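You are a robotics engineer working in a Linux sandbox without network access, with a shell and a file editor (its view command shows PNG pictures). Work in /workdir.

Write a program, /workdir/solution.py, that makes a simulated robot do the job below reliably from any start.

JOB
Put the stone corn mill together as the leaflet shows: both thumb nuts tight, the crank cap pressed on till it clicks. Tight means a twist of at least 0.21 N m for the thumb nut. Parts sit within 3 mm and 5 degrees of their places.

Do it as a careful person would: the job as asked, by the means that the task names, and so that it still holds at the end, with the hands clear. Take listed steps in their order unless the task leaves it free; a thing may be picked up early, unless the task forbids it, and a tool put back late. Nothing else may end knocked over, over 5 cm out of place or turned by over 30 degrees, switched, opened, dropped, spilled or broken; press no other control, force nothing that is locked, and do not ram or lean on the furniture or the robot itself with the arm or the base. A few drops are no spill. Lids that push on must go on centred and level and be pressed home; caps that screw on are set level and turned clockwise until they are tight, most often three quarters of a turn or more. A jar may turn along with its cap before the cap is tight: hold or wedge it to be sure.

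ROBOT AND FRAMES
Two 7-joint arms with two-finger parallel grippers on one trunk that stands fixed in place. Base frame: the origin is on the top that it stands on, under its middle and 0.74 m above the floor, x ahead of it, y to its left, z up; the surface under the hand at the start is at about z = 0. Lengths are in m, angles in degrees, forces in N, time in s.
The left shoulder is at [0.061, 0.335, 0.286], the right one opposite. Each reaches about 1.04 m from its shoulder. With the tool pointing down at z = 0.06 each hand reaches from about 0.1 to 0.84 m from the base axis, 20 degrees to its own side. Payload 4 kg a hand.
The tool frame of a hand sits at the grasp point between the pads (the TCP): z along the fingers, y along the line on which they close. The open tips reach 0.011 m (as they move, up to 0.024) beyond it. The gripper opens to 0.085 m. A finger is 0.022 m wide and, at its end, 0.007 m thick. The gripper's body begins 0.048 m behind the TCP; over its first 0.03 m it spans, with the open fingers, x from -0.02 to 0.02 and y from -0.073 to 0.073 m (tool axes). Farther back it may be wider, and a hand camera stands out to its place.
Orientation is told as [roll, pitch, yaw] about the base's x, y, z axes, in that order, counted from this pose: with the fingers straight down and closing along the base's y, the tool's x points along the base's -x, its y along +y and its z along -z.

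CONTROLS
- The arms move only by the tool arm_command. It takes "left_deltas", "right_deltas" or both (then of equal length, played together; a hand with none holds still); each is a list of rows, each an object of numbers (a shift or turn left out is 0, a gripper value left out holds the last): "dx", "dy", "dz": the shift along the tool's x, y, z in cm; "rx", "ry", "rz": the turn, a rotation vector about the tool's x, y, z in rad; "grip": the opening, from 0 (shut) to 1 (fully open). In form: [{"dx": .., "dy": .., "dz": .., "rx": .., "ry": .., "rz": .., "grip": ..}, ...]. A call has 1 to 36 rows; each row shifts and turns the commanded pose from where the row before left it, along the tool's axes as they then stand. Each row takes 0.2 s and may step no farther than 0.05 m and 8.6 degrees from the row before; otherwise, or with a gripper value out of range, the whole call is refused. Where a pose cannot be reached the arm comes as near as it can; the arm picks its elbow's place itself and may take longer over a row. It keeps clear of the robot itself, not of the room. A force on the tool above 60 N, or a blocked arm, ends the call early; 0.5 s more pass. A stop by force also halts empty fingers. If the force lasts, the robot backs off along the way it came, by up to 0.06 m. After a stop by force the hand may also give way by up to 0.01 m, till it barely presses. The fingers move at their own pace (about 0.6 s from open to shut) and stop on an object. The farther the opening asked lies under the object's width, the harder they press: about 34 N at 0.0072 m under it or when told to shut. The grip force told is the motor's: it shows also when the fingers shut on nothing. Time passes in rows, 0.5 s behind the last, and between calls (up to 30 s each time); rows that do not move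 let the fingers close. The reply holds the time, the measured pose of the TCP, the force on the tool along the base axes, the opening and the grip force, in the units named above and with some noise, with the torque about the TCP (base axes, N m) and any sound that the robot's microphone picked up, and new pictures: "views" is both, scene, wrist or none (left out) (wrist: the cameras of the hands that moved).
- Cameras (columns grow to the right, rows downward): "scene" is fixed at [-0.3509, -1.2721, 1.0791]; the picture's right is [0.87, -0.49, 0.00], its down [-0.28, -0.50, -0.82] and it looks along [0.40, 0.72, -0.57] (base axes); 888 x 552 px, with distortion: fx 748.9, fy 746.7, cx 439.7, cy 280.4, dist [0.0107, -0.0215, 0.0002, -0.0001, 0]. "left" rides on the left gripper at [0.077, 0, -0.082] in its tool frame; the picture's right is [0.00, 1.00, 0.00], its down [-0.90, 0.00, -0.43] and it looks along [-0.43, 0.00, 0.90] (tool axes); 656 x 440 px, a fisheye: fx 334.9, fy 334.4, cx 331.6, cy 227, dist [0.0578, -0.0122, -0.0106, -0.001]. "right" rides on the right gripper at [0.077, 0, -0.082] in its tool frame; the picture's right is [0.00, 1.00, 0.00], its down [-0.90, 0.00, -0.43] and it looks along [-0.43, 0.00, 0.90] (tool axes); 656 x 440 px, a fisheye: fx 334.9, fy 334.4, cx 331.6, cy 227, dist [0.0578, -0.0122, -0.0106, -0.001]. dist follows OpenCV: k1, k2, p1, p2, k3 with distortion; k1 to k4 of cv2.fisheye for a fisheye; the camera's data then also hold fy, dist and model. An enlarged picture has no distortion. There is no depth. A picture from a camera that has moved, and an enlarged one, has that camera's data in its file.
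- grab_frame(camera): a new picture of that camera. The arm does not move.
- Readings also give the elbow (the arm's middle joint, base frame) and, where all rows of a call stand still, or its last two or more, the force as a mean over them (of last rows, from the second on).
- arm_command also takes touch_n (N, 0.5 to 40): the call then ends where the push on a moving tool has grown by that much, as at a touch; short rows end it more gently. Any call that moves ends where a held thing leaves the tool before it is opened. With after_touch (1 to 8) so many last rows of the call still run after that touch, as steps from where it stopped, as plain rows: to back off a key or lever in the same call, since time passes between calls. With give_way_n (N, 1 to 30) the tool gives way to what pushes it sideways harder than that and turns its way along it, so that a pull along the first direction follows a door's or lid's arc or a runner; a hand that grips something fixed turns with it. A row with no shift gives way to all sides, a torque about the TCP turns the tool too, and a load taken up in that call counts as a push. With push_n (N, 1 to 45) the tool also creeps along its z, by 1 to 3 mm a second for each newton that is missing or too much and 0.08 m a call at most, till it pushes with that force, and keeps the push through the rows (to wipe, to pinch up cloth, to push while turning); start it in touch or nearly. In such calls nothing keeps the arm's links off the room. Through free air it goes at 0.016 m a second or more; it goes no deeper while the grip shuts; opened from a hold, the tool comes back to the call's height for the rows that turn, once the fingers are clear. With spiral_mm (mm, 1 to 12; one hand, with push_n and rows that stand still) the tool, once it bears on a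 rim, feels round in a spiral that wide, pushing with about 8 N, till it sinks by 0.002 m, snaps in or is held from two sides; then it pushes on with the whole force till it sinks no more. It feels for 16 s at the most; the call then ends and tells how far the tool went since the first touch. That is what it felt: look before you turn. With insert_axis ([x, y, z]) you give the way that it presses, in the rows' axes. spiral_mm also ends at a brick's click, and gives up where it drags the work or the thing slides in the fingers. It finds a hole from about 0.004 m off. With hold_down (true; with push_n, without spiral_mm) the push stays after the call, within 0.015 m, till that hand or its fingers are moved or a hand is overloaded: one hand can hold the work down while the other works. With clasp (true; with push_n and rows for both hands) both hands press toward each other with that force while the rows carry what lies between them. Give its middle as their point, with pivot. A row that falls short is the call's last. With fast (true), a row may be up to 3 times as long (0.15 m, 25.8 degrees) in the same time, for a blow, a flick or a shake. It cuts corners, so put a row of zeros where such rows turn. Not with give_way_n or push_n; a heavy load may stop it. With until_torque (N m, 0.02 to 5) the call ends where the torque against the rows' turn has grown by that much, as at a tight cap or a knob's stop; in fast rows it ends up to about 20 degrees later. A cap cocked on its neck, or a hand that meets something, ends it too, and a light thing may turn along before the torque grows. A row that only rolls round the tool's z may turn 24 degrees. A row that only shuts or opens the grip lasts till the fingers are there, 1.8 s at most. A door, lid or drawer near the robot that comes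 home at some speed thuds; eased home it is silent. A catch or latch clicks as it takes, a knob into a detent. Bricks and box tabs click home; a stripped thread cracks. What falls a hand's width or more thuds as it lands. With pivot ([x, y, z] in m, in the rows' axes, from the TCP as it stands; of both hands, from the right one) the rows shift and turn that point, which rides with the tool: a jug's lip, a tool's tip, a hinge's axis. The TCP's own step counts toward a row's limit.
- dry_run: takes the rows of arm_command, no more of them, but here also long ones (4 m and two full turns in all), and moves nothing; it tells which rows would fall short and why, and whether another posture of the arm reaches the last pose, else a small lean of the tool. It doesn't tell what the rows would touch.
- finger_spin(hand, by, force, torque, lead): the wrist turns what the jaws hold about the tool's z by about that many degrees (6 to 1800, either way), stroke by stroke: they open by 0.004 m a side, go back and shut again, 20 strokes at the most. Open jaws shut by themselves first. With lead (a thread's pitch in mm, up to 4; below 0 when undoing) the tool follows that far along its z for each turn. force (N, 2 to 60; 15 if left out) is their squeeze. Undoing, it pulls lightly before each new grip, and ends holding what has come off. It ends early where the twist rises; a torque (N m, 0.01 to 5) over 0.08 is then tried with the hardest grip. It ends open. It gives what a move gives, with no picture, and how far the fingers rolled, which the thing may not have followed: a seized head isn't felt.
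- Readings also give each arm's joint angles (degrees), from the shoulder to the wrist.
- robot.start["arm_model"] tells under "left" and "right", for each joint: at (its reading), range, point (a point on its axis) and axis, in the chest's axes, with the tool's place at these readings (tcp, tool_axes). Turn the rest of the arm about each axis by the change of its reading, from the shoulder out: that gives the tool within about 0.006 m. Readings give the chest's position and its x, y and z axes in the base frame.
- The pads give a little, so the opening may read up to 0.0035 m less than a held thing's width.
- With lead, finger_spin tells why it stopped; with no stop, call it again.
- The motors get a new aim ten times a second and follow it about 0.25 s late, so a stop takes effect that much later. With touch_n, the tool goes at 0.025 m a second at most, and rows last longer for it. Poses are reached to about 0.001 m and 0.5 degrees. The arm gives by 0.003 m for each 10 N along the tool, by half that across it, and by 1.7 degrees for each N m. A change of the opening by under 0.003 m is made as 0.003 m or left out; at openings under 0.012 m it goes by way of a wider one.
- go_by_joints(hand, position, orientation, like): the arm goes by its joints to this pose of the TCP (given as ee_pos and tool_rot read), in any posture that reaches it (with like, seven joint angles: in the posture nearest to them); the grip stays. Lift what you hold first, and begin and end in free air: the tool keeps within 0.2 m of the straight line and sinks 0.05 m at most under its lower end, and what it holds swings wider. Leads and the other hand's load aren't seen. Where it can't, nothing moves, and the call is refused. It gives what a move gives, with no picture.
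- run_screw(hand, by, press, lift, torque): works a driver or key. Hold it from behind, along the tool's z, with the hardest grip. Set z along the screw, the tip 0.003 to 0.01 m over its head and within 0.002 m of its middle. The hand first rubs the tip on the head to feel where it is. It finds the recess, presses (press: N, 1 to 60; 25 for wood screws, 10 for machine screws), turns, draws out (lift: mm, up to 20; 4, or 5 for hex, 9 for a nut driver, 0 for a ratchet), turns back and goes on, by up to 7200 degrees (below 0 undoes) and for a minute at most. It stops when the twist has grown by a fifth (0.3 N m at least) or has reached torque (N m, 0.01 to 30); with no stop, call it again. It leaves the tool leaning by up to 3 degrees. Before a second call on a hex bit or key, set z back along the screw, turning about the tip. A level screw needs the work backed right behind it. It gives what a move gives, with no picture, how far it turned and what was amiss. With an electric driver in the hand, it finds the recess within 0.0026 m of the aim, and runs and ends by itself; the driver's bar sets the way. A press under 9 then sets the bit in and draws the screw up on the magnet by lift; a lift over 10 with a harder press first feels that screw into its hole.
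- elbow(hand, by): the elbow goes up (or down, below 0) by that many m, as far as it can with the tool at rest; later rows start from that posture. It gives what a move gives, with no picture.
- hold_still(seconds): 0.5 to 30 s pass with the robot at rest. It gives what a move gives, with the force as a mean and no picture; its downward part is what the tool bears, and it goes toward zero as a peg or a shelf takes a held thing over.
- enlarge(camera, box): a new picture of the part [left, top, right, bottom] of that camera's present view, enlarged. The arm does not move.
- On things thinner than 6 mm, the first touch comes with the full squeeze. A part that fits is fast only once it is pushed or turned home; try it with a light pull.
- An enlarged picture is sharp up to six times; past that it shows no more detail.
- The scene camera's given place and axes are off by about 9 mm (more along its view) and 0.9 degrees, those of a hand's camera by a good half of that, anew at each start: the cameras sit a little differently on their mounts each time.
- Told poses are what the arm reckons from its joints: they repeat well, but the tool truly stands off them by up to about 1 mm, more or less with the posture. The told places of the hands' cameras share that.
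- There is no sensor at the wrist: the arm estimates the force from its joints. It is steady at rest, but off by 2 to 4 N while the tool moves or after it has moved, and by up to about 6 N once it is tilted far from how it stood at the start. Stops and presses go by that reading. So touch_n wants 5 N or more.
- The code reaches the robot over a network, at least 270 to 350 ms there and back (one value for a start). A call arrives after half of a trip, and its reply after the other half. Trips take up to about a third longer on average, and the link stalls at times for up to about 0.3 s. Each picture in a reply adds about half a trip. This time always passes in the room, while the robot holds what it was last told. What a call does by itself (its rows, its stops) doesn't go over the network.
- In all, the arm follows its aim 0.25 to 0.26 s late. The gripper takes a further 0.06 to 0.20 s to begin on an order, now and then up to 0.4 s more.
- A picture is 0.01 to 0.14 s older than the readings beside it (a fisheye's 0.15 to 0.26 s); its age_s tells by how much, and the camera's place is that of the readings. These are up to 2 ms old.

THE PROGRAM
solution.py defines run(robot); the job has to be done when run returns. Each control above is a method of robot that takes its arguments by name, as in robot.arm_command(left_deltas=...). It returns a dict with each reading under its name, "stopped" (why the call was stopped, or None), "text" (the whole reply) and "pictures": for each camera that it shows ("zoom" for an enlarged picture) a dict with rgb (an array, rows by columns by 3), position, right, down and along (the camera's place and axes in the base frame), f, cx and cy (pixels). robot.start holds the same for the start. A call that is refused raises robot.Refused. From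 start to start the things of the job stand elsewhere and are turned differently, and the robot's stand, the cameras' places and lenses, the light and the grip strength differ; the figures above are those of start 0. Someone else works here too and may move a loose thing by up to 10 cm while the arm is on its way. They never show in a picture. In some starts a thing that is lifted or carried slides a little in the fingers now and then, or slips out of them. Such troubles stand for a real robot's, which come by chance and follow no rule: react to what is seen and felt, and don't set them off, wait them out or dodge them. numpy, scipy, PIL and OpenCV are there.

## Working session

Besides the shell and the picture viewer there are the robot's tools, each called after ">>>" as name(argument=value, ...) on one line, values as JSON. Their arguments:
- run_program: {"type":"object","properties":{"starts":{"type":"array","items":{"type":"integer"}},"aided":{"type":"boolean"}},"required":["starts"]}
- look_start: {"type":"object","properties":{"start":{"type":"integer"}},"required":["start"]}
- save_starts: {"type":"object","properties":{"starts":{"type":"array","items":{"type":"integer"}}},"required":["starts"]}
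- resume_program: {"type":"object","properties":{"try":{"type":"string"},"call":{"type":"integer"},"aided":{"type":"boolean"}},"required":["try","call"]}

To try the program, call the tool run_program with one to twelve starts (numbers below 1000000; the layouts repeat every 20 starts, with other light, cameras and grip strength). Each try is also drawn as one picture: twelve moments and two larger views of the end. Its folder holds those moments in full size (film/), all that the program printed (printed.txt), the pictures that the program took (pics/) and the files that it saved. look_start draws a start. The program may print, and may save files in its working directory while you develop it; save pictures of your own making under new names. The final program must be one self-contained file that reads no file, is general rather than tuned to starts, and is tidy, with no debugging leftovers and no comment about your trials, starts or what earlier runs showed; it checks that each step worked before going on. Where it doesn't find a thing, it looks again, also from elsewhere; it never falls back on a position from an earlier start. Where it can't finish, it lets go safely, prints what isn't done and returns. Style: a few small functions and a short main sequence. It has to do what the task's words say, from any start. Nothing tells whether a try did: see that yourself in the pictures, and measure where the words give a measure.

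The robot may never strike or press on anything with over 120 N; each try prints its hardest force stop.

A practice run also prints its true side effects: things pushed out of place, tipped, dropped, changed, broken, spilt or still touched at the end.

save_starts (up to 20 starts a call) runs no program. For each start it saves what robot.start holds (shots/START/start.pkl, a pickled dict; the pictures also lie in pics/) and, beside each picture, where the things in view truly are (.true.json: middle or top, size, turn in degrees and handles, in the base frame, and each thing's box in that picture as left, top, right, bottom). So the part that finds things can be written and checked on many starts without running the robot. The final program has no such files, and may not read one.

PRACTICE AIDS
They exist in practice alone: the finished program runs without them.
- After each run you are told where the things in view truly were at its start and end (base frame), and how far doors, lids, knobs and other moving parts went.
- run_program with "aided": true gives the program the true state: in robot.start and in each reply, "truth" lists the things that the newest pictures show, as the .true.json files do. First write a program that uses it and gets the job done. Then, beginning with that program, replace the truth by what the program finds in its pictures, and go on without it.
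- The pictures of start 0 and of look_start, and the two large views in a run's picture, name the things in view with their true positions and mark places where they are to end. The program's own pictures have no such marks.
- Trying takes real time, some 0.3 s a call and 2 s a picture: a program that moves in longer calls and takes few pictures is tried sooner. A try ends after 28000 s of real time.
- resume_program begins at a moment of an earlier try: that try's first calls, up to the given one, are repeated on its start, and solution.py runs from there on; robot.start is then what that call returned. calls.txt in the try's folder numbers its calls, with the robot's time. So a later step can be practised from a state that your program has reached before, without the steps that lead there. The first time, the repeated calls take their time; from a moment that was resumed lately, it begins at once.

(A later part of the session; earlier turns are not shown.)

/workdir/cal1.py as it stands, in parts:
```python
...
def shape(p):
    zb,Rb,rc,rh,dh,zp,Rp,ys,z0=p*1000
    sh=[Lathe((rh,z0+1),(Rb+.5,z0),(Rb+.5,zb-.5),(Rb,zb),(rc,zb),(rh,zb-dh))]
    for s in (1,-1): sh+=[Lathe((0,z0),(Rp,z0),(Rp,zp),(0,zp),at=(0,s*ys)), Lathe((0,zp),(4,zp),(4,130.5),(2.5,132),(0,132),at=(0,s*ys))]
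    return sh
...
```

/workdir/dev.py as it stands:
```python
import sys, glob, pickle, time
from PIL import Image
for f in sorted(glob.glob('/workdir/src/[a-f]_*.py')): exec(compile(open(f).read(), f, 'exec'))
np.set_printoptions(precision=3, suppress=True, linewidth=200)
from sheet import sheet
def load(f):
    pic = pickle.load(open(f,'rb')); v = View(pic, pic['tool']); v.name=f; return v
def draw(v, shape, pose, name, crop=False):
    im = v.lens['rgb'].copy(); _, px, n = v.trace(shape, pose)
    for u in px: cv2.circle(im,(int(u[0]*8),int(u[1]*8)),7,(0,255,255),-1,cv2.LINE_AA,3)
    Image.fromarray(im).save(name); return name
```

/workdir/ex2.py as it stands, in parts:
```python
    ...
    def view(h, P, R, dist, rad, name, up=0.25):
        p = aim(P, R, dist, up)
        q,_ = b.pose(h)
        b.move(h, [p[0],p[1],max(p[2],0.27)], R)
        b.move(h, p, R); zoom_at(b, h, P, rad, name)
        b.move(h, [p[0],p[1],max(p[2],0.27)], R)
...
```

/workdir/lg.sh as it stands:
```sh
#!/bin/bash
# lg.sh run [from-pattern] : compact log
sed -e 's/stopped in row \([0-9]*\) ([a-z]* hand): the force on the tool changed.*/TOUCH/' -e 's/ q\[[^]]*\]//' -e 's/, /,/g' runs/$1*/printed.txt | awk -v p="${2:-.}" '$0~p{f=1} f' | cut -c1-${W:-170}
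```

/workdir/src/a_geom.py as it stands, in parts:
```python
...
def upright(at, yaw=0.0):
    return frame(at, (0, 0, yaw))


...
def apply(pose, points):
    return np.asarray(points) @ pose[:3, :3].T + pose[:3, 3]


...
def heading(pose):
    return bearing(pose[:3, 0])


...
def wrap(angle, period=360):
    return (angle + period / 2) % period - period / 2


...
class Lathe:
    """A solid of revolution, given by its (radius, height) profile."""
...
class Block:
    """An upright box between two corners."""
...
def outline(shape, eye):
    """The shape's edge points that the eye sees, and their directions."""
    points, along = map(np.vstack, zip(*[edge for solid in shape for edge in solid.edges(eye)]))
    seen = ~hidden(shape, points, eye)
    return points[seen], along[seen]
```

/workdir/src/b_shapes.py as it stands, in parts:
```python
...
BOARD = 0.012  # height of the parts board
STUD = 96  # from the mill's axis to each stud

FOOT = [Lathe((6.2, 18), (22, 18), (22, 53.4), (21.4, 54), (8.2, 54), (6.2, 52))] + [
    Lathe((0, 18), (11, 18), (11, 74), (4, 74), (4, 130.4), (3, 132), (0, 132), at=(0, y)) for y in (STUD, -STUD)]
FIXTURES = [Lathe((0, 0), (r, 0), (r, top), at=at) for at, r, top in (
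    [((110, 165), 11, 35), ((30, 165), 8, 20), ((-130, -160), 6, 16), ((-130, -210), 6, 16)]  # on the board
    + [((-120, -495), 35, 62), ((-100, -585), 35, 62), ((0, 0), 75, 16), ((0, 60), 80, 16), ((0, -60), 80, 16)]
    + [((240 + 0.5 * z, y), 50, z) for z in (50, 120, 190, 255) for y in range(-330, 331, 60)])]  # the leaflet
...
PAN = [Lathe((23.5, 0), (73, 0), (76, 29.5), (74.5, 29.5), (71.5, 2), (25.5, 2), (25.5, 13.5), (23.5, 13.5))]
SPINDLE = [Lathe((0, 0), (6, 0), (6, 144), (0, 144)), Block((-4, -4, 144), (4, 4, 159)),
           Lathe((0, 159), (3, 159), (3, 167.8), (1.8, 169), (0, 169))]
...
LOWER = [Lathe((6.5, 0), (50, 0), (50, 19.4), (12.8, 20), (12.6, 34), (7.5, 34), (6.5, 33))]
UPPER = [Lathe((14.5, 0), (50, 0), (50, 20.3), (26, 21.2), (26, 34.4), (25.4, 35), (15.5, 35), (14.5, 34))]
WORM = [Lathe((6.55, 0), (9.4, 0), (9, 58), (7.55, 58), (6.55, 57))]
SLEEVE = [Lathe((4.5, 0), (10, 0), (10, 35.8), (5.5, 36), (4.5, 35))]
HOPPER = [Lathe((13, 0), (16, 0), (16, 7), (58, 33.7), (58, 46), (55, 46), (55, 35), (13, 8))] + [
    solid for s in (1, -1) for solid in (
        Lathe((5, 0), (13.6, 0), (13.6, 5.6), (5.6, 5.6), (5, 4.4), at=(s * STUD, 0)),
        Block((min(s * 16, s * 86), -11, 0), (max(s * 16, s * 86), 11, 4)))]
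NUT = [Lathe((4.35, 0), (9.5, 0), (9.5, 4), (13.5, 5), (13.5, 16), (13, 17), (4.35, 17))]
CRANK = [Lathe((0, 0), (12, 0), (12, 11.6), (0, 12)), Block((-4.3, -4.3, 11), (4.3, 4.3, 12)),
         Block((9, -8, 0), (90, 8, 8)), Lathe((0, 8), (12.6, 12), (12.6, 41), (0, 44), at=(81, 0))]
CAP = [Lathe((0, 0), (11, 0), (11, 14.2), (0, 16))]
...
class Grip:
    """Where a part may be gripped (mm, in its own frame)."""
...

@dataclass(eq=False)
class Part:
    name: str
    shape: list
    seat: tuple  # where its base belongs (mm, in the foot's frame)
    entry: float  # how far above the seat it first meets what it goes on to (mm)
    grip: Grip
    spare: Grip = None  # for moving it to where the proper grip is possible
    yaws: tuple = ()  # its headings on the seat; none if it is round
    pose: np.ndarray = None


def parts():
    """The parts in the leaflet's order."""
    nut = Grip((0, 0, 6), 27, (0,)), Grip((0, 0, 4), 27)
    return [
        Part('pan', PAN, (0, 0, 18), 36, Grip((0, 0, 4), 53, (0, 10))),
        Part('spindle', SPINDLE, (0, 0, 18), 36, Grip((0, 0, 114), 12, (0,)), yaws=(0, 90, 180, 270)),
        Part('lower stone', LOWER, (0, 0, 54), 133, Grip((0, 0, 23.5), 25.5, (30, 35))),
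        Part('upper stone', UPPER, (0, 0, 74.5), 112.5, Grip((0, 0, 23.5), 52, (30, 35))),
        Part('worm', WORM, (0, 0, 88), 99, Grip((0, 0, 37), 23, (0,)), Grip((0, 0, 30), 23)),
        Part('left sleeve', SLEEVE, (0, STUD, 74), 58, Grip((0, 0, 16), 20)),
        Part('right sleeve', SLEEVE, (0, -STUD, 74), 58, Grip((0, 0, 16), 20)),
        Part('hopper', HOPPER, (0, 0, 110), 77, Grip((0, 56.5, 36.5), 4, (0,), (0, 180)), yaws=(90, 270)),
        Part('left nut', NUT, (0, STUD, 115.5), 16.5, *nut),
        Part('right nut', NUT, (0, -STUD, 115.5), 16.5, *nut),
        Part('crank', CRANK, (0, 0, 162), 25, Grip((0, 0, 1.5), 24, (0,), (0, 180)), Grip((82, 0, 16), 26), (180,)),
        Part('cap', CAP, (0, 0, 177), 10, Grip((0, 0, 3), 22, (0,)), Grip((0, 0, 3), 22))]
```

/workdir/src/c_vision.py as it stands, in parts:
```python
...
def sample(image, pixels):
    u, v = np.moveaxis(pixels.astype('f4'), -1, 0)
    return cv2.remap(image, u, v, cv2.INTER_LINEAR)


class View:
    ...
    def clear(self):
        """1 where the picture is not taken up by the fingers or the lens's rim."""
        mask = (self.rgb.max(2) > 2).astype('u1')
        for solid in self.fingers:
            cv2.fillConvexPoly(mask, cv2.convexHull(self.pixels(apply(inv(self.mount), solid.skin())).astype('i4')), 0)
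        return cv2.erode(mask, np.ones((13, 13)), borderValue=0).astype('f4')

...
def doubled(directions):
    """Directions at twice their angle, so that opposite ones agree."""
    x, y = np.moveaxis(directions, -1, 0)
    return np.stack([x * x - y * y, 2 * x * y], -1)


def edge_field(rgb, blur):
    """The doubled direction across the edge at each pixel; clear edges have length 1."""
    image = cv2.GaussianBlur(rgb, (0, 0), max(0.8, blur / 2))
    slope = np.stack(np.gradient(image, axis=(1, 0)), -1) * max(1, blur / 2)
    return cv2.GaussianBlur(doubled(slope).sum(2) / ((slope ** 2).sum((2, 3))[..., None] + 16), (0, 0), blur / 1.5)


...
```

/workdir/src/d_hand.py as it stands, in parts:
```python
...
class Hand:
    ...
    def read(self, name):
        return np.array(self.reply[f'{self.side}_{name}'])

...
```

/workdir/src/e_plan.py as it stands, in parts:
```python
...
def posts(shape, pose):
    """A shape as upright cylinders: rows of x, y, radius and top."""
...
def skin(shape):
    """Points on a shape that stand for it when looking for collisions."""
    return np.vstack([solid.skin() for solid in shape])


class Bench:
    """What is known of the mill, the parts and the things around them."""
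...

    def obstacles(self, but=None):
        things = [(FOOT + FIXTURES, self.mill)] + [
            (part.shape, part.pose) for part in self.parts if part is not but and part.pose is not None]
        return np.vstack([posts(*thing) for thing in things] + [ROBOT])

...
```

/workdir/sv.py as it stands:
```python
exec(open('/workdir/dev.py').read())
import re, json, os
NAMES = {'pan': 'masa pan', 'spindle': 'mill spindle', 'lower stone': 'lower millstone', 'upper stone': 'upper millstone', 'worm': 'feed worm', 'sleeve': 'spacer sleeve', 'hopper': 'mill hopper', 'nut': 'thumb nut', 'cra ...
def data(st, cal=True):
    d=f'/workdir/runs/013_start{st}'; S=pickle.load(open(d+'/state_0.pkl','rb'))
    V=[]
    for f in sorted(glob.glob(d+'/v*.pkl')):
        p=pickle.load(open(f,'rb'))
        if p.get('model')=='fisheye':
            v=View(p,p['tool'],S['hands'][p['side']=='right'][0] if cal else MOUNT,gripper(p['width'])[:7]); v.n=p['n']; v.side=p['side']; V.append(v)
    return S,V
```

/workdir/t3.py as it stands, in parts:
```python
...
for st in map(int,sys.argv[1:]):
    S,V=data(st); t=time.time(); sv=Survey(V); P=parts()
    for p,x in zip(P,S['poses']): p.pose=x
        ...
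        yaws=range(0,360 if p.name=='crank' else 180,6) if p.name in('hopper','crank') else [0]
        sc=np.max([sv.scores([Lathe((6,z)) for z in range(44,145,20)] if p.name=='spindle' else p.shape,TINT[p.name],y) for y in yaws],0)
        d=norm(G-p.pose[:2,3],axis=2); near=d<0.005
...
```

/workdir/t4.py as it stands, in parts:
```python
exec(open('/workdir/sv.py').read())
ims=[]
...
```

View /workdir/v/a.png

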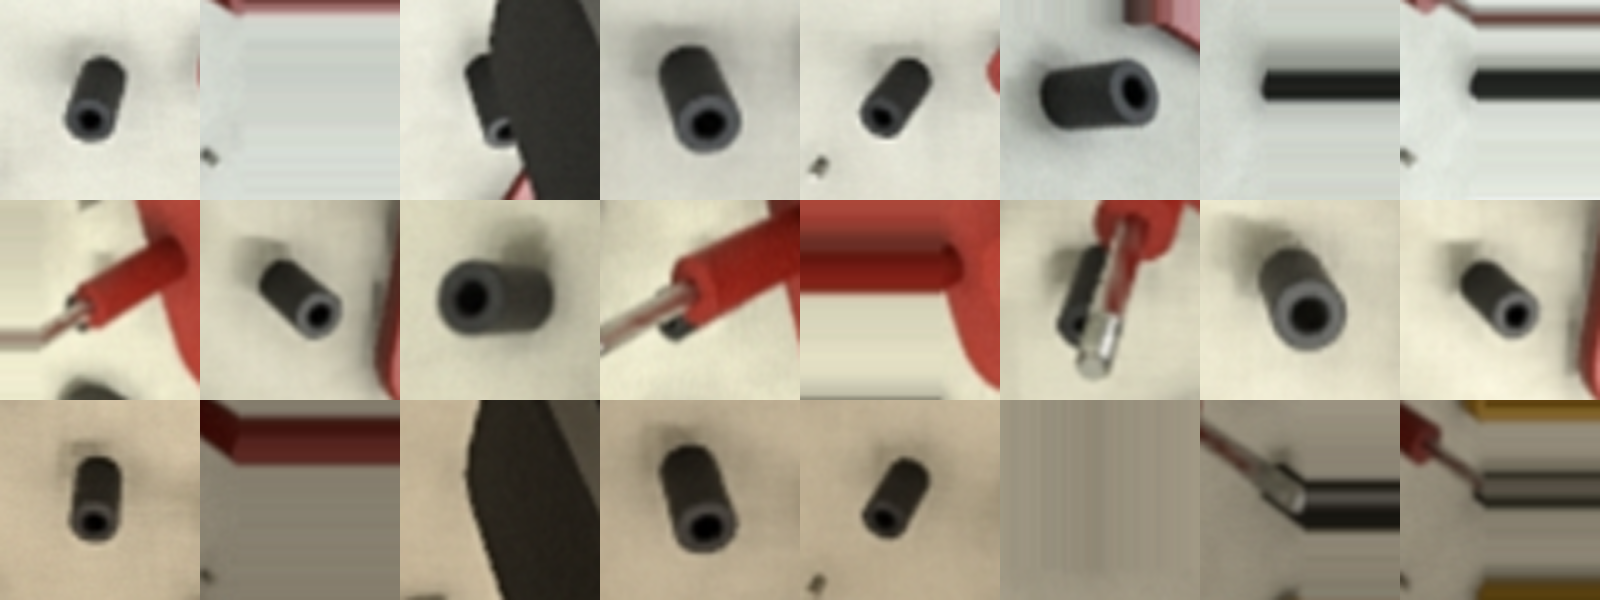

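```bash
cd /workdir && python3 - <<'E'
s=open('/workdir/src/c_vision.py').read()
s=s.replace("mask = (self.rgb.max(2) > 2).astype('u1')","mask = np.ones(self.rgb.shape[:2], 'u1')").replace(" or the lens's rim","")
open('/workdir/src/c_vision.py','w').write(s)
E
cat > src/c_xsurvey.py <<'E'


DARK, BRASS, RED, ROD = 2, 3, 4, 5  # a survey's cues, after the two for edges


def colours(rgb):
    """How dark, brassy and red each pixel is (0 to 1), given its colour relative to the board's."""
    red, green, blue = np.moveaxis(np.log(rgb + 0.03), -1, 0)
    return np.clip(np.dstack([-1.6 * np.maximum(red, green) - 0.5,
                              3 * (green - blue) - 0.6 - 3 * np.maximum(red - green - 0.4, 0),
                              4 * (red - green) - 1]), 0, 1)


class Survey:
    """Several views, laid over each other on level planes above the board."""
    STEP = 0.002
    GRID = np.moveaxis(np.mgrid[0.05:0.68:STEP, -0.68:0.68:STEP], 0, -1).astype('f4')

    def __init__(self, views):
        self.views, self.layers = views, {}

    def cues(self, view, height):
        """What one view shows on the plane at that height, and how far it can be trusted."""
        camera = view.tool @ view.mount
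        seen = apply(inv(camera), np.pad(self.GRID, ((0, 0), (0, 0), (0, 1)), constant_values=height))
        pixels = view.pixels(seen)
        image = sample(view.rgb / np.median(view.rgb[100:250, 200:450], (0, 1)), pixels)
        edges = edge_field(image * 90, 1)
        across = (self.GRID - camera[:2, 3]) * (1, -1)
        across /= norm(across, axis=2, keepdims=True)
        cells = (self.GRID - self.GRID[0, 0])[..., ::-1] / self.STEP
        rod = np.minimum(*[(sample(edges, cells + side * across) * doubled(across)).sum(2) for side in (3, -3)])
        trust = sample(view.clear(), pixels) * (seen[..., 2] / norm(seen, axis=2)).clip(0) ** 2
        return np.dstack([edges, colours(image), rod, np.ones_like(rod)]) * trust[..., None]

    def layer(self, height):
        """The cues that the views agree on at that height (mm)."""
        if height not in self.layers:
            total = sum(self.cues(view, BOARD + height / 1000) for view in self.views)
            self.layers[height] = (total[..., :-1] / (total[..., -1:] + 0.1)).astype('f4')
        return self.layers[height]

    def match(self, points, wanted):
        """For each place on the board, how well the layers show what is wanted at those points around it."""
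        total, heights = 0, np.round(points[:, 2] * 500).astype(int) * 2
        cells = np.round(points[:, :2] / self.STEP).astype(int)
        reach = abs(cells).max()
        for height in set(heights):
            kernel = np.zeros((2 * reach + 1, 2 * reach + 1, 6), 'f4')
            np.add.at(kernel, tuple((cells[heights == height] + reach).T), wanted[heights == height])
            total = total + sum(cv2.filter2D(self.layer(height)[..., k], -1, kernel[..., k], borderType=0)
                                for k in range(6) if kernel[..., k].any())
        return total / len(points)

    def scores(self, shape, cue, yaw):
        """For each place, how much it looks like the shape with that heading."""
        points, along = outline(shape, np.array([0, 0, 1.0]))
        level, turn = abs(along[:, 2]) < 0.5, upright((0, 0, 0), yaw)
        across = doubled(apply(turn, along[level])[:, :2] * (1, -1))
        score = self.match(apply(turn, points[level]), np.pad(across, ((0, 0), (0, 4))))
        if cue:
            points = Lathe(*cue[1:]).skin()
            shown = self.match(points, np.tile(np.eye(6)[cue[0]], (len(points), 1)))
            score = shown if cue[0] == ROD else score * (0.3 + 0.7 * shown)
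        return score
E
python3 - <<'E'
s=open('/workdir/t3.py').read()
import re
s=re.sub(r"TINT=.*","TINT={'pan':None,'spindle':(ROD,(0,58),(0,80),(0,100),(0,120),(0,140)),'lower stone':None,'upper stone':(BRASS,(20,35)),'worm':(DARK,(2,58)),'left sleeve':(DARK,(6,30)),'right sleeve':(DARK,(6,30)),'hopper':None,'left nut':(BRASS,(11,12)),'right nut':(BRASS,(11,12)),'crank':(RED,(8,12)),'cap':(DARK,(6,12))}",s)
s=s.replace("[Lathe((6,z)) for z in range(44,145,20)] if p.name=='spindle' else p.shape","p.shape").replace("Survey(V)","Survey(V[:2]+[V[3],V[6]])")
open('/workdir/t3.py','w').write(s)
E
(python3 t3.py 21 22 23 24 25 26 > v/o1.txt & python3 t3.py 27 28 29 30 31 33 > v/o2.txt; wait; cat v/o1.txt v/o2.txt)
```

```text
21 pan 64/34pan | spi 58/59-- | sto 53/43sto | sto 67/14sto | wor 53/51sto | sle 49/22sto | sle 45/22sto | hop 58/25hop | nut 52/25sto | nut 25/25sto | cra 40/17cra | cap 56/43sle 11s
22 pan 68/32pan | spi 59/50spi | sto 57/48sto | sto 71/11sto | wor 47/38sle | sle 54/29sto | sle 58/29sto | hop 44/25pan | nut 53/27sto | nut 49/27sto | cra 50/21-- | cap 55/65sle 10s
23 pan 62/28pan | spi 66/49-- | sto 43/46sto | sto 65/13sto | wor 51/36sto | sle 42/28sto | sle 47/28sto | hop 55/21sto | nut 56/29sto | nut 49/29sto | cra 42/19-- | cap 54/41sto 10s
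24 pan 69/36pan | spi 62/57hop | sto 59/48sto | sto 70/13sto | wor 42/24sto | sle 51/30sto | sle 53/30sto | hop 45/27pan | nut 62/28sto | nut 53/28sto | cra 44/17cra | cap 61/42sto 10s
25 pan 55/30pan | spi 60/51spi | sto 53/47sto | sto 70/12pan | wor 51/36-- | sle 53/28sto | sle 50/28sto | hop 46/19pan | nut 57/27sto | nut 48/27sto | cra 34/19-- | cap 54/48sle 10s
26 pan 65/31pan | spi 72/52spi | sto 53/46sto | sto 69/11sto | wor 53/22sle | sle 50/28sto | sle 52/28sto | hop 53/24pan | nut 25/25sto | nut 58/25sto | cra 51/17-- | cap 55/50sle 10s
27 pan 71/38pan | spi 59/80-- | sto 48/46sto | sto 65/13sto | wor 43/25sto | sle 31/27sto | sle 55/27sto | hop 52/23pan | nut 54/27sto | nut 54/27sto | cra 37/18-- | cap 57/40sto 11s
28 pan 68/39pan | spi 68/48-- | sto 50/41sto | sto 65/14sto | wor 56/35sle | sle 49/26sto | sle 51/26sto | hop 60/25hop | nut 52/18sto | nut 50/18sto | cra 39/23cra | cap 54/54sle 10s
29 pan 67/34pan | spi 37/50spi | sto 47/48sto | sto 69/11pan | wor 50/44sto | sle 47/26sto | sle 49/26sto | hop 54/25pan | nut 47/28sto | nut 59/28sto | cra 42/18-- | cap 53/41sle 10s
30 pan 71/38pan | spi 63/83-- | sto 63/47sto | sto 61/10pan | wor 45/21sto | sle 51/32sto | sle 52/32sto | hop 52/25sto | nut 53/25sto | nut 52/25sto | cra 39/16cra | cap 52/44sle 10s
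31 pan 71/39pan | spi 59/48-- | sto 51/50sto | sto 72/12sto | wor 44/25sle | sle 48/30sto | sle 52/30sto | hop 54/27pan | nut 57/30sto | nut 59/30sto | cra 39/14-- | cap 53/46sle 9s
33 pan 59/31sto | spi 53/74-- | sto 52/49sto | sto 68/13sto | wor 51/36cra | sle 49/27sto | sle 51/27sto | hop 55/24sto | nut 51/41sto | nut 56/41sto | cra 38/12cra | cap 55/52sto 10s
```

```bash
cd /workdir && grep -n -B3 -A16 'hold_still' runs/010_start0/printed.txt | sed -e 's/, /,/g' | cut -c1-230 | head -60
```

```text
77-#235 t518 r {'grip': 0.0} p[371.8,-135.2,157.8] d[0.3,0.3,0.1] F[2,3,0] w27.4 q[-12,42,-73,110,45,67,63]  
78-#236 t521 r {'until_torque': 0.35} p[371.6,-135.5,157.7] d[-0.0,-0.1,-0.0] F[-2,2,1] w27.0 q[36,21,4,112,0,50,9] stopped in row 6 (right hand): the torque grew by the amount asked; the commanded pose is now the measured one 
79-    turned 2219.17 above 0.76 [-0.13,-0.03,-0.09] [-0.22,-0.1,-0.01]
80:#237 t522 r hold_still{'seconds': 0.5} p[371.6,-135.5,157.7] d[0.0,0.0,0.0] F[-3,1,1] w27.0 q[36,21,4,112,0,50,10]  
81-    [-0.19,-0.08,0.11]
82-#238 t523 r  p[371.8,-135.4,157.7] d[0.2,0.1,0.0] F[-2,0,1] w27.0 q[36,21,4,111,0,51,8]  
83-    more 2.0 [-0.35,0.07,0.56]
84-#239 t524 r  p[371.9,-135.4,157.7] d[0.1,0.0,0.0] F[-1,2,0] w27.0 q[36,21,5,111,-1,51,6]  
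85-    more 3.0 [-0.3,-0.09,0.74]
86-#240 t526 r  p[371.9,-135.3,157.7] d[0.1,0.1,0.0] F[1,2,-1] w27.0 q[37,21,5,112,-1,50,3]  
87-    more 3.1 [-0.31,0.09,0.55]
88-#241 t527 r  p[372.0,-135.3,157.7] d[0.1,0.1,0.0] F[2,2,0] w27.0 q[37,21,6,111,-2,51,0]  
89-    more 2.9 [-0.37,0.06,0.72]
90-#242 t528 r  p[372.2,-135.3,157.6] d[0.3,0.0,-0.1] F[2,3,0] w27.4 q[37,21,7,112,-2,50,-2]  
91-    more 3.3 [-0.27,0.19,0.62]
92-#243 t529 r {'grip': 36.0} p[372.2,-135.3,157.6] d[0.2,0.0,-0.1] F[1,2,0] w36.5 q[37,21,7,112,-2,50,-3]  
93-    [-0.32,0.08,0.1]
94-#244 t530 r {'grip': 39.0} p[372.2,-135.3,157.6] d[0.1,0.0,-0.0] F[1,2,0] w39.1 q[37,21,7,112,-2,50,-3]  
95-#245 t532 r  p[372.2,-135.1,217.2] d[0.1,0.2,-0.4] F[1,2,0] w39.1 q[38,16,7,106,-1,62,-4]  
96-    (o246)    locate 0.42 [0.03,0.72] -0.0
--
192-#326 t707 r {'grip': 0.0} p[371.8,56.7,157.7] d[-0.4,-0.2,-0.0] F[0,0,0] w27.7 q[16,56,-72,85,52,79,70]  
193-#327 t709 r {'until_torque': 0.5} p[371.1,56.2,157.3] d[-0.9,-0.6,-0.4] F[1,0,0] w27.0 q[68,37,28,88,-19,63,-10] stopped in row 8 (right hand): the torque grew by the amount asked; the commanded pose is now the measured one 
194-    turned 2238.83 above -0.23 [-0.09,-0.13,0.17] [0.03,-0.06,0.27]
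195:#328 t711 r hold_still{'seconds': 0.5} p[371.2,56.2,157.3] d[0.1,0.0,0.0] F[0,0,0] w27.0 q[68,37,28,88,-19,63,-10]  
196-    [-0.24,-0.02,0.45]
197-#329 t712 r  p[371.8,56.5,157.2] d[0.7,0.3,-0.1] F[0,1,0] w27.4 q[68,37,29,87,-20,63,-12]  
198-    more 2.8 [-0.27,-0.17,0.6]
199-#330 t713 r  p[371.6,56.5,157.2] d[0.2,0.2,-0.1] F[0,0,0] w27.7 q[68,37,30,88,-20,63,-15]  
200-    more 3.0 [-0.13,-0.06,0.67]
201-#331 t714 r  p[371.7,56.6,157.1] d[0.3,0.2,-0.1] F[1,1,-1] w27.7 q[69,37,30,88,-20,63,-17]  
202-    more 3.1 [-0.29,-0.08,0.73]
203-#332 t715 r  p[371.4,56.6,157.1] d[-0.1,0.2,-0.1] F[1,2,0] w28.1 q[69,37,31,88,-21,63,-20]  
204-    more 3.1 [-0.23,0.1,0.61]
205-#333 t716 r  p[371.6,56.6,157.2] d[0.1,0.1,0.0] F[0,2,-1] w28.1 q[70,37,32,88,-21,63,-22]  
206-    more 2.8 [-0.36,0.22,0.46]
207-#334 t718 r {'grip': 36.0} p[371.7,56.6,157.1] d[0.2,0.1,-0.1] F[0,3,-1] w36.1 q[70,37,32,87,-21,64,-23]  
208-    [-0.47,0.19,0.13]
209-#335 t719 r {'grip': 39.0} p[371.7,56.6,157.0] d[0.1,0.0,-0.2] F[0,3,-1] w38.8 q[70,37,32,87,-21,64,-23]  
210-#336 t720 r  p[371.5,56.2,217.1] d[-0.1,-0.4,-0.0] F[0,2,-1] w38.8 q[70,33,33,82,-18,72,-26]  
211-    (o337)    locate 0.38 [0.37,-0.39] 0.0
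```

```bash
cd /workdir && ./lg.sh 012 | tail -42
```

```text
== state 11 after call 357
#358 t761 r  p[420.5,-500.2,340.8] d[0.5,-0.1,0.8] F[-1,2,1] w36.5  
#359 t763 l {'grip': 34.0} p[419.9,300.4,339.9] d[-0.1,0.4,-0.1] F[-2,0,3] w33.4  
#360 t770 l  p[250.7,-86.8,82.0] d[0.7,0.2,-0.1] F[1,1,2] w33.4  
    (o361)    locate 0.57 [0.03,0.99] 0.0
#362 t772 l  p[251.1,-87.5,51.8] d[0.9,0.5,0.7] F[0,1,1] w33.4  
#363 t773 l {'touch_n': 10} p[250.5,-88.1,39.4] d[0.3,-0.1,0.3] F[-1,1,1] w33.4  
#364 t775 l {'grip': 0.0} p[250.8,-87.9,39.3] d[0.5,0.1,0.1] F[-1,1,1] w21.7  
    held [0.12,0.54,27.3]
    (o365)    in hand 0.43 [-0.47,-0.39,-1.07] [-0.05,0.27,-0.01]
#366 t777 l  p[250.4,-88.1,59.6] d[-0.1,-0.1,0.4] F[1,0,0] w21.7  
    (o367)    in hand 0.39 [-0.36,-0.08,0.42] [-0.02,0.44,0.02]
#368 t782 l  p[372.4,-40.5,264.0] d[-0.7,0.1,0.4] F[1,1,1] w21.7  
    (o369)    in hand 0.54 [-0.84,-0.07,0.95] [0.03,-0.48,0.03]
#370 t784 l  p[373.1,-41.0,256.3] d[-0.5,0.0,-0.3] F[0,1,2] w21.7  
    (o371)    locate 0.63 [-2.25,0.41] -1.71
#372 t786 l  p[369.6,-41.0,229.9] d[-0.6,-0.4,0.3] F[1,0,2] w21.7  
#373 t791 l {'touch_n': 7} p[370.4,-41.5,217.0] d[0.4,-0.8,8.6] F[0,0,4] w21.7 TOUCH
    above 2.42
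#374 t792 l  p[370.9,-40.9,216.7] d[0.5,0.6,1.2] F[0,0,6] w21.7  
    above 2.11
#375 t794 l  p[371.1,-41.4,216.6] d[0.5,-0.1,2.2] F[0,0,8] w21.7  
    above 2.01
#376 t795 l  p[370.9,-41.8,216.5] d[-0.2,-0.4,1.4] F[0,0,9] w21.7  
    above 1.91
#377 t797 l  p[371.4,-41.5,215.7] d[0.4,0.0,1.6] F[1,0,10] w21.7  {'heard': 'snap'}
    above 1.11
#378 t798 l  p[371.6,-41.8,215.6] d[0.2,-0.3,1.4] F[1,1,12] w21.7  
    above 1.01
#379 t800 l  p[371.3,-42.0,215.6] d[-0.2,-0.4,2.4] F[0,1,15] w21.7  
    above 1.0
#380 t801 l  p[371.5,-41.9,215.5] d[0.2,0.1,1.4] F[0,0,16] w21.7  
    above 0.9
#381 t803 l  p[371.8,-42.2,215.2] d[0.4,-0.2,2.1] F[0,2,20] w21.7  
    above 0.6
    (o382)    in hand 0.63 [-0.55,-0.05,0.31] [0.05,-0.18,0.05]
#383 t805 l {'grip': 34.0} p[371.8,-42.3,215.2] d[0.0,-0.1,0.0] F[1,0,1] w34.6  
#384 t806 l  p[370.8,-40.8,254.4] d[-1.0,1.4,-10.8] F[2,1,1] w34.6  
#385 t808 l  p[371.8,-42.5,265.4] d[0.0,-0.3,0.2] F[1,0,1] w34.6  
    (o386)    locate 0.61 [0.33,-0.98] -0.0
#387 t813 l  p[419.8,300.0,339.7] d[-0.2,0.1,-0.3] F[2,0,1] w34.6  
#388 t815 r  p[420.5,-500.0,340.8] d[0.5,0.1,0.8] F[-1,2,0] w36.5  
```

```bash
cd /workdir && python3 - <<'E'
s=open('src/b_shapes.py').read()
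a=s.index('@dataclass(eq=False)')
s=s[:a]+'''@dataclass(eq=False)
class Part:
    name: str
    shape: list
    cue: tuple  # what else tells it in a survey, and where (radius and height, mm)
    seat: tuple  # where its base belongs (mm, in the foot's frame)
    entry: float  # how far above the seat it first meets what it goes on to (mm)
    grip: Grip
    spare: Grip = None  # for moving it to where the proper grip is possible
    yaws: tuple = ()  # its headings on the seat; none if it is round
    pose: np.ndarray = None
    home: bool = False


def parts():
    """The parts in the leaflet's order."""
    rod = (ROD, (0, 58), (0, 80), (0, 100), (0, 120), (0, 140))
    return [
        Part('pan', PAN, (), (0, 0, 18), 36, Grip((0, 0, 4), 52, (0, 10))),
        Part('spindle', SPINDLE, rod, (0, 0, 18), 36, Grip((0, 0, 114), 12, (0,)), yaws=(0, 90, 180, 270)),
        Part('lower stone', LOWER, (), (0, 0, 54), 133, Grip((0, 0, 23.5), 25.5, (30, 35))),
        Part('upper stone', UPPER, (BRASS, (20, 35)), (0, 0, 74.5), 112.5, Grip((0, 0, 23.5), 52, (30, 35))),
        Part('worm', WORM, (DARK, (2, 58)), (0, 0, 88), 99, Grip((0, 0, 37), 23, (0,)), Grip((0, 0, 30), 23)),
        *[Part('sleeve', SLEEVE, (DARK, (6, 30)), (0, y, 74), 58, Grip((0, 0, 16), 20)) for y in (STUD, -STUD)],
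        Part('hopper', HOPPER, (), (0, 0, 110), 77, Grip((0, 56.5, 36.5), 4, (0,), (0, 180)), yaws=(90, 270)),
        *[Part('thumb nut', NUT, (BRASS, (11, 12)), (0, y, 115.5), 16.5, Grip((0, 0, 6), 27, (0,)), Grip((0, 0, 4), 27))
          for y in (STUD, -STUD)],
        Part('crank', CRANK, (RED, (8, 12)), (0, 0, 162), 25, Grip((0, 0, 1.5), 24, (0,), (0, 180)),
             Grip((81, 0, 16), 26), (180,)),
        Part('cap', CAP, (DARK, (6, 12)), (0, 0, 177), 10, Grip((0, 0, 3), 22, (0,)), Grip((0, 0, 3), 22))]


SEARCH_ORDER = ('upper stone', 'pan', 'hopper', 'lower stone', 'crank', 'thumb nut', 'sleeve', 'worm', 'cap', 'spindle')
'''
s=s.replace("STUD = 96  # from the mill's axis to each stud\n","STUD = 96  # from the mill's axis to each stud\nDARK, BRASS, RED, ROD = 2, 3, 4, 5  # a survey's cues, after the two for edges\n")
s=s.replace("FOOT = [","PLATE = [Block((-75, -115, 17), (75, 115, 18))]\nFOOT = [",1)
open('src/b_shapes.py','w').write(s)
s=open('src/c_xsurvey.py').read()
s=s.replace("DARK, BRASS, RED, ROD = 2, 3, 4, 5  # a survey's cues, after the two for edges\n\n\n","")
s+='''
    def find(self, shape, cue, yaws, free):
        """The pose on the free part of the board that looks most like the shape, or None."""
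        scores = np.array([self.scores(shape, cue, yaw) * free for yaw in yaws])
        turn, *cell = np.unravel_index(scores.argmax(), scores.shape)
        note('found', scores.max(), np.sort((scores.max(0) * (norm(self.GRID - self.GRID[tuple(cell)], axis=2) > 0.02)).ravel())[-1], self.GRID[tuple(cell)] * 1000, yaws[turn])
        return upright((*self.GRID[tuple(cell)], BOARD), yaws[turn]) if scores.max() > 0.2 else None
'''
open('src/c_xsurvey.py','w').write(s)
s=open('src/e_plan.py').read()
s=s.replace('''    def obstacles(self, but=None):
        things = [(FOOT + FIXTURES, self.mill)] + [''','''    def identify(self, views):
        """Find all loose parts in the views, the easiest to tell first."""
        survey, loose = Survey(views), [part for part in self.parts if not part.home]
        x, y = np.moveaxis(abs(apply(inv(self.mill), np.pad(survey.GRID, ((0, 0), (0, 0), (0, 1))))[..., :2]), -1, 0)
        free = (x < 0.19) & (y < 0.41) & ((x > 0.078) | (y > 0.118))
        for part in sorted(loose, key=lambda part: SEARCH_ORDER.index(part.name)):
            yaws = range(0, 360, 5) if part.name in ('hopper', 'crank') else [0]
            part.pose = survey.find(part.shape, part.cue, yaws, free)
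            for *at, radius, _ in [] if part.pose is None else posts(part.shape, part.pose):
                free &= norm(survey.GRID - at, axis=2) > radius + 0.007

    def obstacles(self, but=None):
        things = [(FOOT + FIXTURES, self.mill)] + [''')
open('src/e_plan.py','w').write(s)
E
cat > t3.py <<'E'
exec(open('/workdir/sv.py').read())
N=[]
def note(*a): N.append(a)
for st in map(int,sys.argv[1:]):
    S,V=data(st,False); t=time.time(); N.clear()
    foot=Survey(V[:2]).find(PLATE,(RED,(60,18)),range(-20,21,4),1)
    out=[f'foot {N[0][1]:.2f}/{N[0][2]:.2f} {((foot-S["mill"])[:2,3]*1000).round()} {heading(foot):.0f}']; N.clear()
    S,V=data(st); B=Bench.__new__(Bench); B.parts=parts(); B.mill=S['mill']; B.identify(V[:2]+[V[3],V[6]])
    for p,n in zip(sorted(B.parts,key=lambda p:SEARCH_ORDER.index(p.name)),N):
        T=[x for q,x in zip(B.parts,S['poses']) if q.name==p.name]
        e=min(norm((p.pose-x)[:2,3]) for x in T)*1000 if p.pose is not None else 999
        ey=wrap(heading(p.pose)-heading(T[0]),180 if p.name=='hopper' else 360) if p.name in('hopper','crank') else 0
        out.append(f"{p.name[:3]} {n[1]*100:.0f}/{n[2]*100:.0f}"+(f" ERR{e:.0f},{ey:.0f}" if e>3 or abs(ey)>4 else ''))
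    print(st,'|'.join(out),f'{time.time()-t:.0f}s')
E
(python3 t3.py 21 22 23 24 25 26 > v/o1.txt & python3 t3.py 27 28 29 30 31 33 > v/o2.txt; wait; cat v/o1.txt v/o2.txt)
```

```text
21 foot 0.40/0.35 [  9. -10.] 0|upp 67/11|pan 64/30|hop 58/23|low 53/27|cra 40/17 ERR6,-5|thu 52/25|thu 25/10|sle 49/45|sle 45/16|wor 53/19|cap 56/27|spi 58/53 ERR3,0 15s
22 foot 0.50/0.27 [0. 4.] 0|upp 71/11|pan 68/29|hop 44/21|low 57/41|cra 50/22|thu 53/49|thu 49/16|sle 58/54|sle 54/13|wor 47/18|cap 55/16|spi 60/55 ERR5,0 15s
23 foot 0.48/0.29 [10.  3.] 0|upp 65/12|pan 62/27|hop 55/20|low 43/34|cra 45/14|thu 56/49|thu 49/11|sle 47/42|sle 42/13|wor 51/23|cap 54/22|spi 66/44 15s
24 foot 0.55/0.33 [8. 2.] 0|upp 70/12|pan 69/32|hop 45/22|low 59/33|cra 44/18|thu 62/53|thu 53/14|sle 53/51|sle 51/17|wor 42/17|cap 61/20 ERR3,0|spi 62/56 ERR4,0 15s
25 foot 0.38/0.37 [  4. -22.] 0|upp 70/12|pan 55/28|hop 46/19|low 53/29|cra 34/13|thu 57/48|thu 48/12|sle 53/50 ERR3,0|sle 50/13|wor 51/25|cap 54/31|spi 62/57 ERR14,0 14s
26 foot 0.42/0.31 [ 6. -4.] 0|upp 69/10|pan 65/28|hop 53/19|low 53/30|cra 49/16|thu 58/25|thu 25/14|sle 52/50|sle 50/11|wor 53/22|cap 55/13|spi 72/54 15s
27 foot 0.48/0.25 [-2.  2.] 0|upp 65/10|pan 71/33|hop 55/21|low 48/29|cra 36/18|thu 54/54|thu 54/15|sle 55/31|sle 31/11|wor 43/16|cap 57/26 ERR4,0|spi 72/61 ERR187,0 15s
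28 foot 0.51/0.33 [ 6. -2.] 0|upp 65/12|pan 68/31 ERR4,0|hop 60/21|low 50/32|cra 40/24|thu 52/50|thu 50/15|sle 51/49|sle 49/14|wor 56/32|cap 54/20|spi 68/45 ERR3,0 15s
29 foot 0.44/0.33 [10.  1.] 0|upp 69/11|pan 67/29|hop 54/19|low 47/33|cra 43/16|thu 59/47|thu 47/10|sle 49/47|sle 47/18|wor 50/19|cap 53/23|spi 51/48 ERR19,0 15s
30 foot 0.58/0.32 [4. 8.] 0|upp 61/10|pan 71/37|hop 54/25|low 63/26|cra 39/16|thu 53/52|thu 52/12|sle 52/51|sle 51/13|wor 45/19|cap 52/16|spi 78/63 ERR187,0 15s
31 foot 0.44/0.30 [ 6. -0.] 0|upp 72/12|pan 71/33|hop 54/18|low 51/25|cra 39/12|thu 59/57|thu 57/11|sle 52/48|sle 48/27 ERR3,0|wor 44/25|cap 53/17|spi 61/53 ERR11,0 14s
33 foot 0.48/0.29 [2. 3.] 0|upp 68/10|pan 59/22|hop 55/19|low 52/29|cra 38/12|thu 56/51|thu 51/11|sle 51/49|sle 49/19|wor 51/36|cap 55/19|spi 74/72 ERR343,0 15s
```

```bash
cd /workdir && cat > t5.py <<'E'
exec(open('/workdir/sv.py').read())
G=Survey.GRID
for st in map(int,sys.argv[1:]):
    S,V=data(st); sv=Survey([V[i] for i in (0,1,2,3,5,6)])
    rel=abs(G-S['mill'][:2,3]); area=(rel[...,0]<0.19)&(rel[...,1]<0.41)&((rel[...,0]>0.078)|(rel[...,1]>0.118))
    rod=sv.scores(SPINDLE,parts()[1].cue,0); top=sv.scores(SPINDLE,(),0); hold=sv.scores([Lathe((11,35))],(),0)
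    pin=sv.scores([Lathe((3,169)),Lathe((6,144)),Lathe((6,36)),Lathe((11,35))],(),0)
    d=norm(G-S['poses'][1][:2,3],axis=2); out=[]
    for k,sc in dict(rod=rod,rt=(rod+top)/2,rh=(rod+hold)/2,rth=(rod+top+hold)/3,rp=(rod+pin)/2).items():
        sc=sc*area; i=np.unravel_index(sc.argmax(),sc.shape)
        out.append(f'{k} {sc[d<0.005].max()*100:.0f}/{sc[d>0.012].max()*100:.0f} e{d[i]*1000:.0f}')
    S,V=data(st,False); sv=Survey(V[:2]); pts=PLATE[0].skin(); sc=sv.match(pts,np.tile(np.eye(6)[RED],(len(pts),1))); i=np.unravel_index(sc.argmax(),sc.shape)
    print(st,' | '.join(out),'foot',round(sc.max(),2),((G[i]-S['mill'][:2,3])*1000).round())
E
(python3 t5.py 21 22 23 24 25 26 > v/o1.txt & python3 t5.py 27 28 29 30 31 33 > v/o2.txt; wait; cat v/o1.txt v/o2.txt)
```

```text
21 rod 56/53 e2 | rt 37/28 e2 | rh 40/28 e2 | rth 33/20 e2 | rp 40/28 e2 foot 0.71 [1. 2.]
22 rod 57/53 e4 | rt 34/30 e2 | rh 40/29 e2 | rth 31/22 e2 | rp 37/29 e2 foot 0.71 [-6.  8.]
23 rod 68/41 e3 | rt 37/26 e1 | rh 40/27 e3 | rth 30/18 e1 | rp 38/24 e1 foot 0.7 [18.  9.]
24 rod 60/42 e4 | rt 32/25 e2 | rh 40/29 e4 | rth 30/20 e2 | rp 36/22 e4 foot 0.75 [-0.  2.]
25 rod 44/45 e12 | rt 28/23 e2 | rh 39/33 e4 | rth 30/22 e4 | rp 32/22 e2 foot 0.71 [-4. -2.]
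26 rod 63/51 e2 | rt 39/28 e2 | rh 50/29 e2 | rth 39/21 e2 | rp 44/26 e2 foot 0.7 [ 6. -2.]
27 rod 48/53 e179 | rt 31/28 e2 | rh 37/29 e2 | rth 28/20 e2 | rp 33/29 e2 foot 0.71 [-4.  8.]
28 rod 70/48 e3 | rt 42/28 e1 | rh 44/33 e3 | rth 34/23 e1 | rp 43/27 e1 foot 0.77 [-4.  4.]
29 rod 42/34 e1 | rt 25/20 e1 | rh 31/25 e4 | rth 25/19 e4 | rp 27/20 e1 foot 0.71 [2. 5.]
30 rod 53/55 e190 | rt 31/30 e1 | rh 42/35 e4 | rth 29/23 e4 | rp 35/31 e4 foot 0.75 [12.  4.]
31 rod 48/45 e2 | rt 31/27 e2 | rh 36/31 e2 | rth 29/24 e2 | rp 32/26 e2 foot 0.73 [-2.  2.]
33 rod 49/47 e2 | rt 27/25 e5 | rh 35/35 e249 | rth 25/23 e4 | rp 31/25 e4 foot 0.72 [-2. -3.]
```

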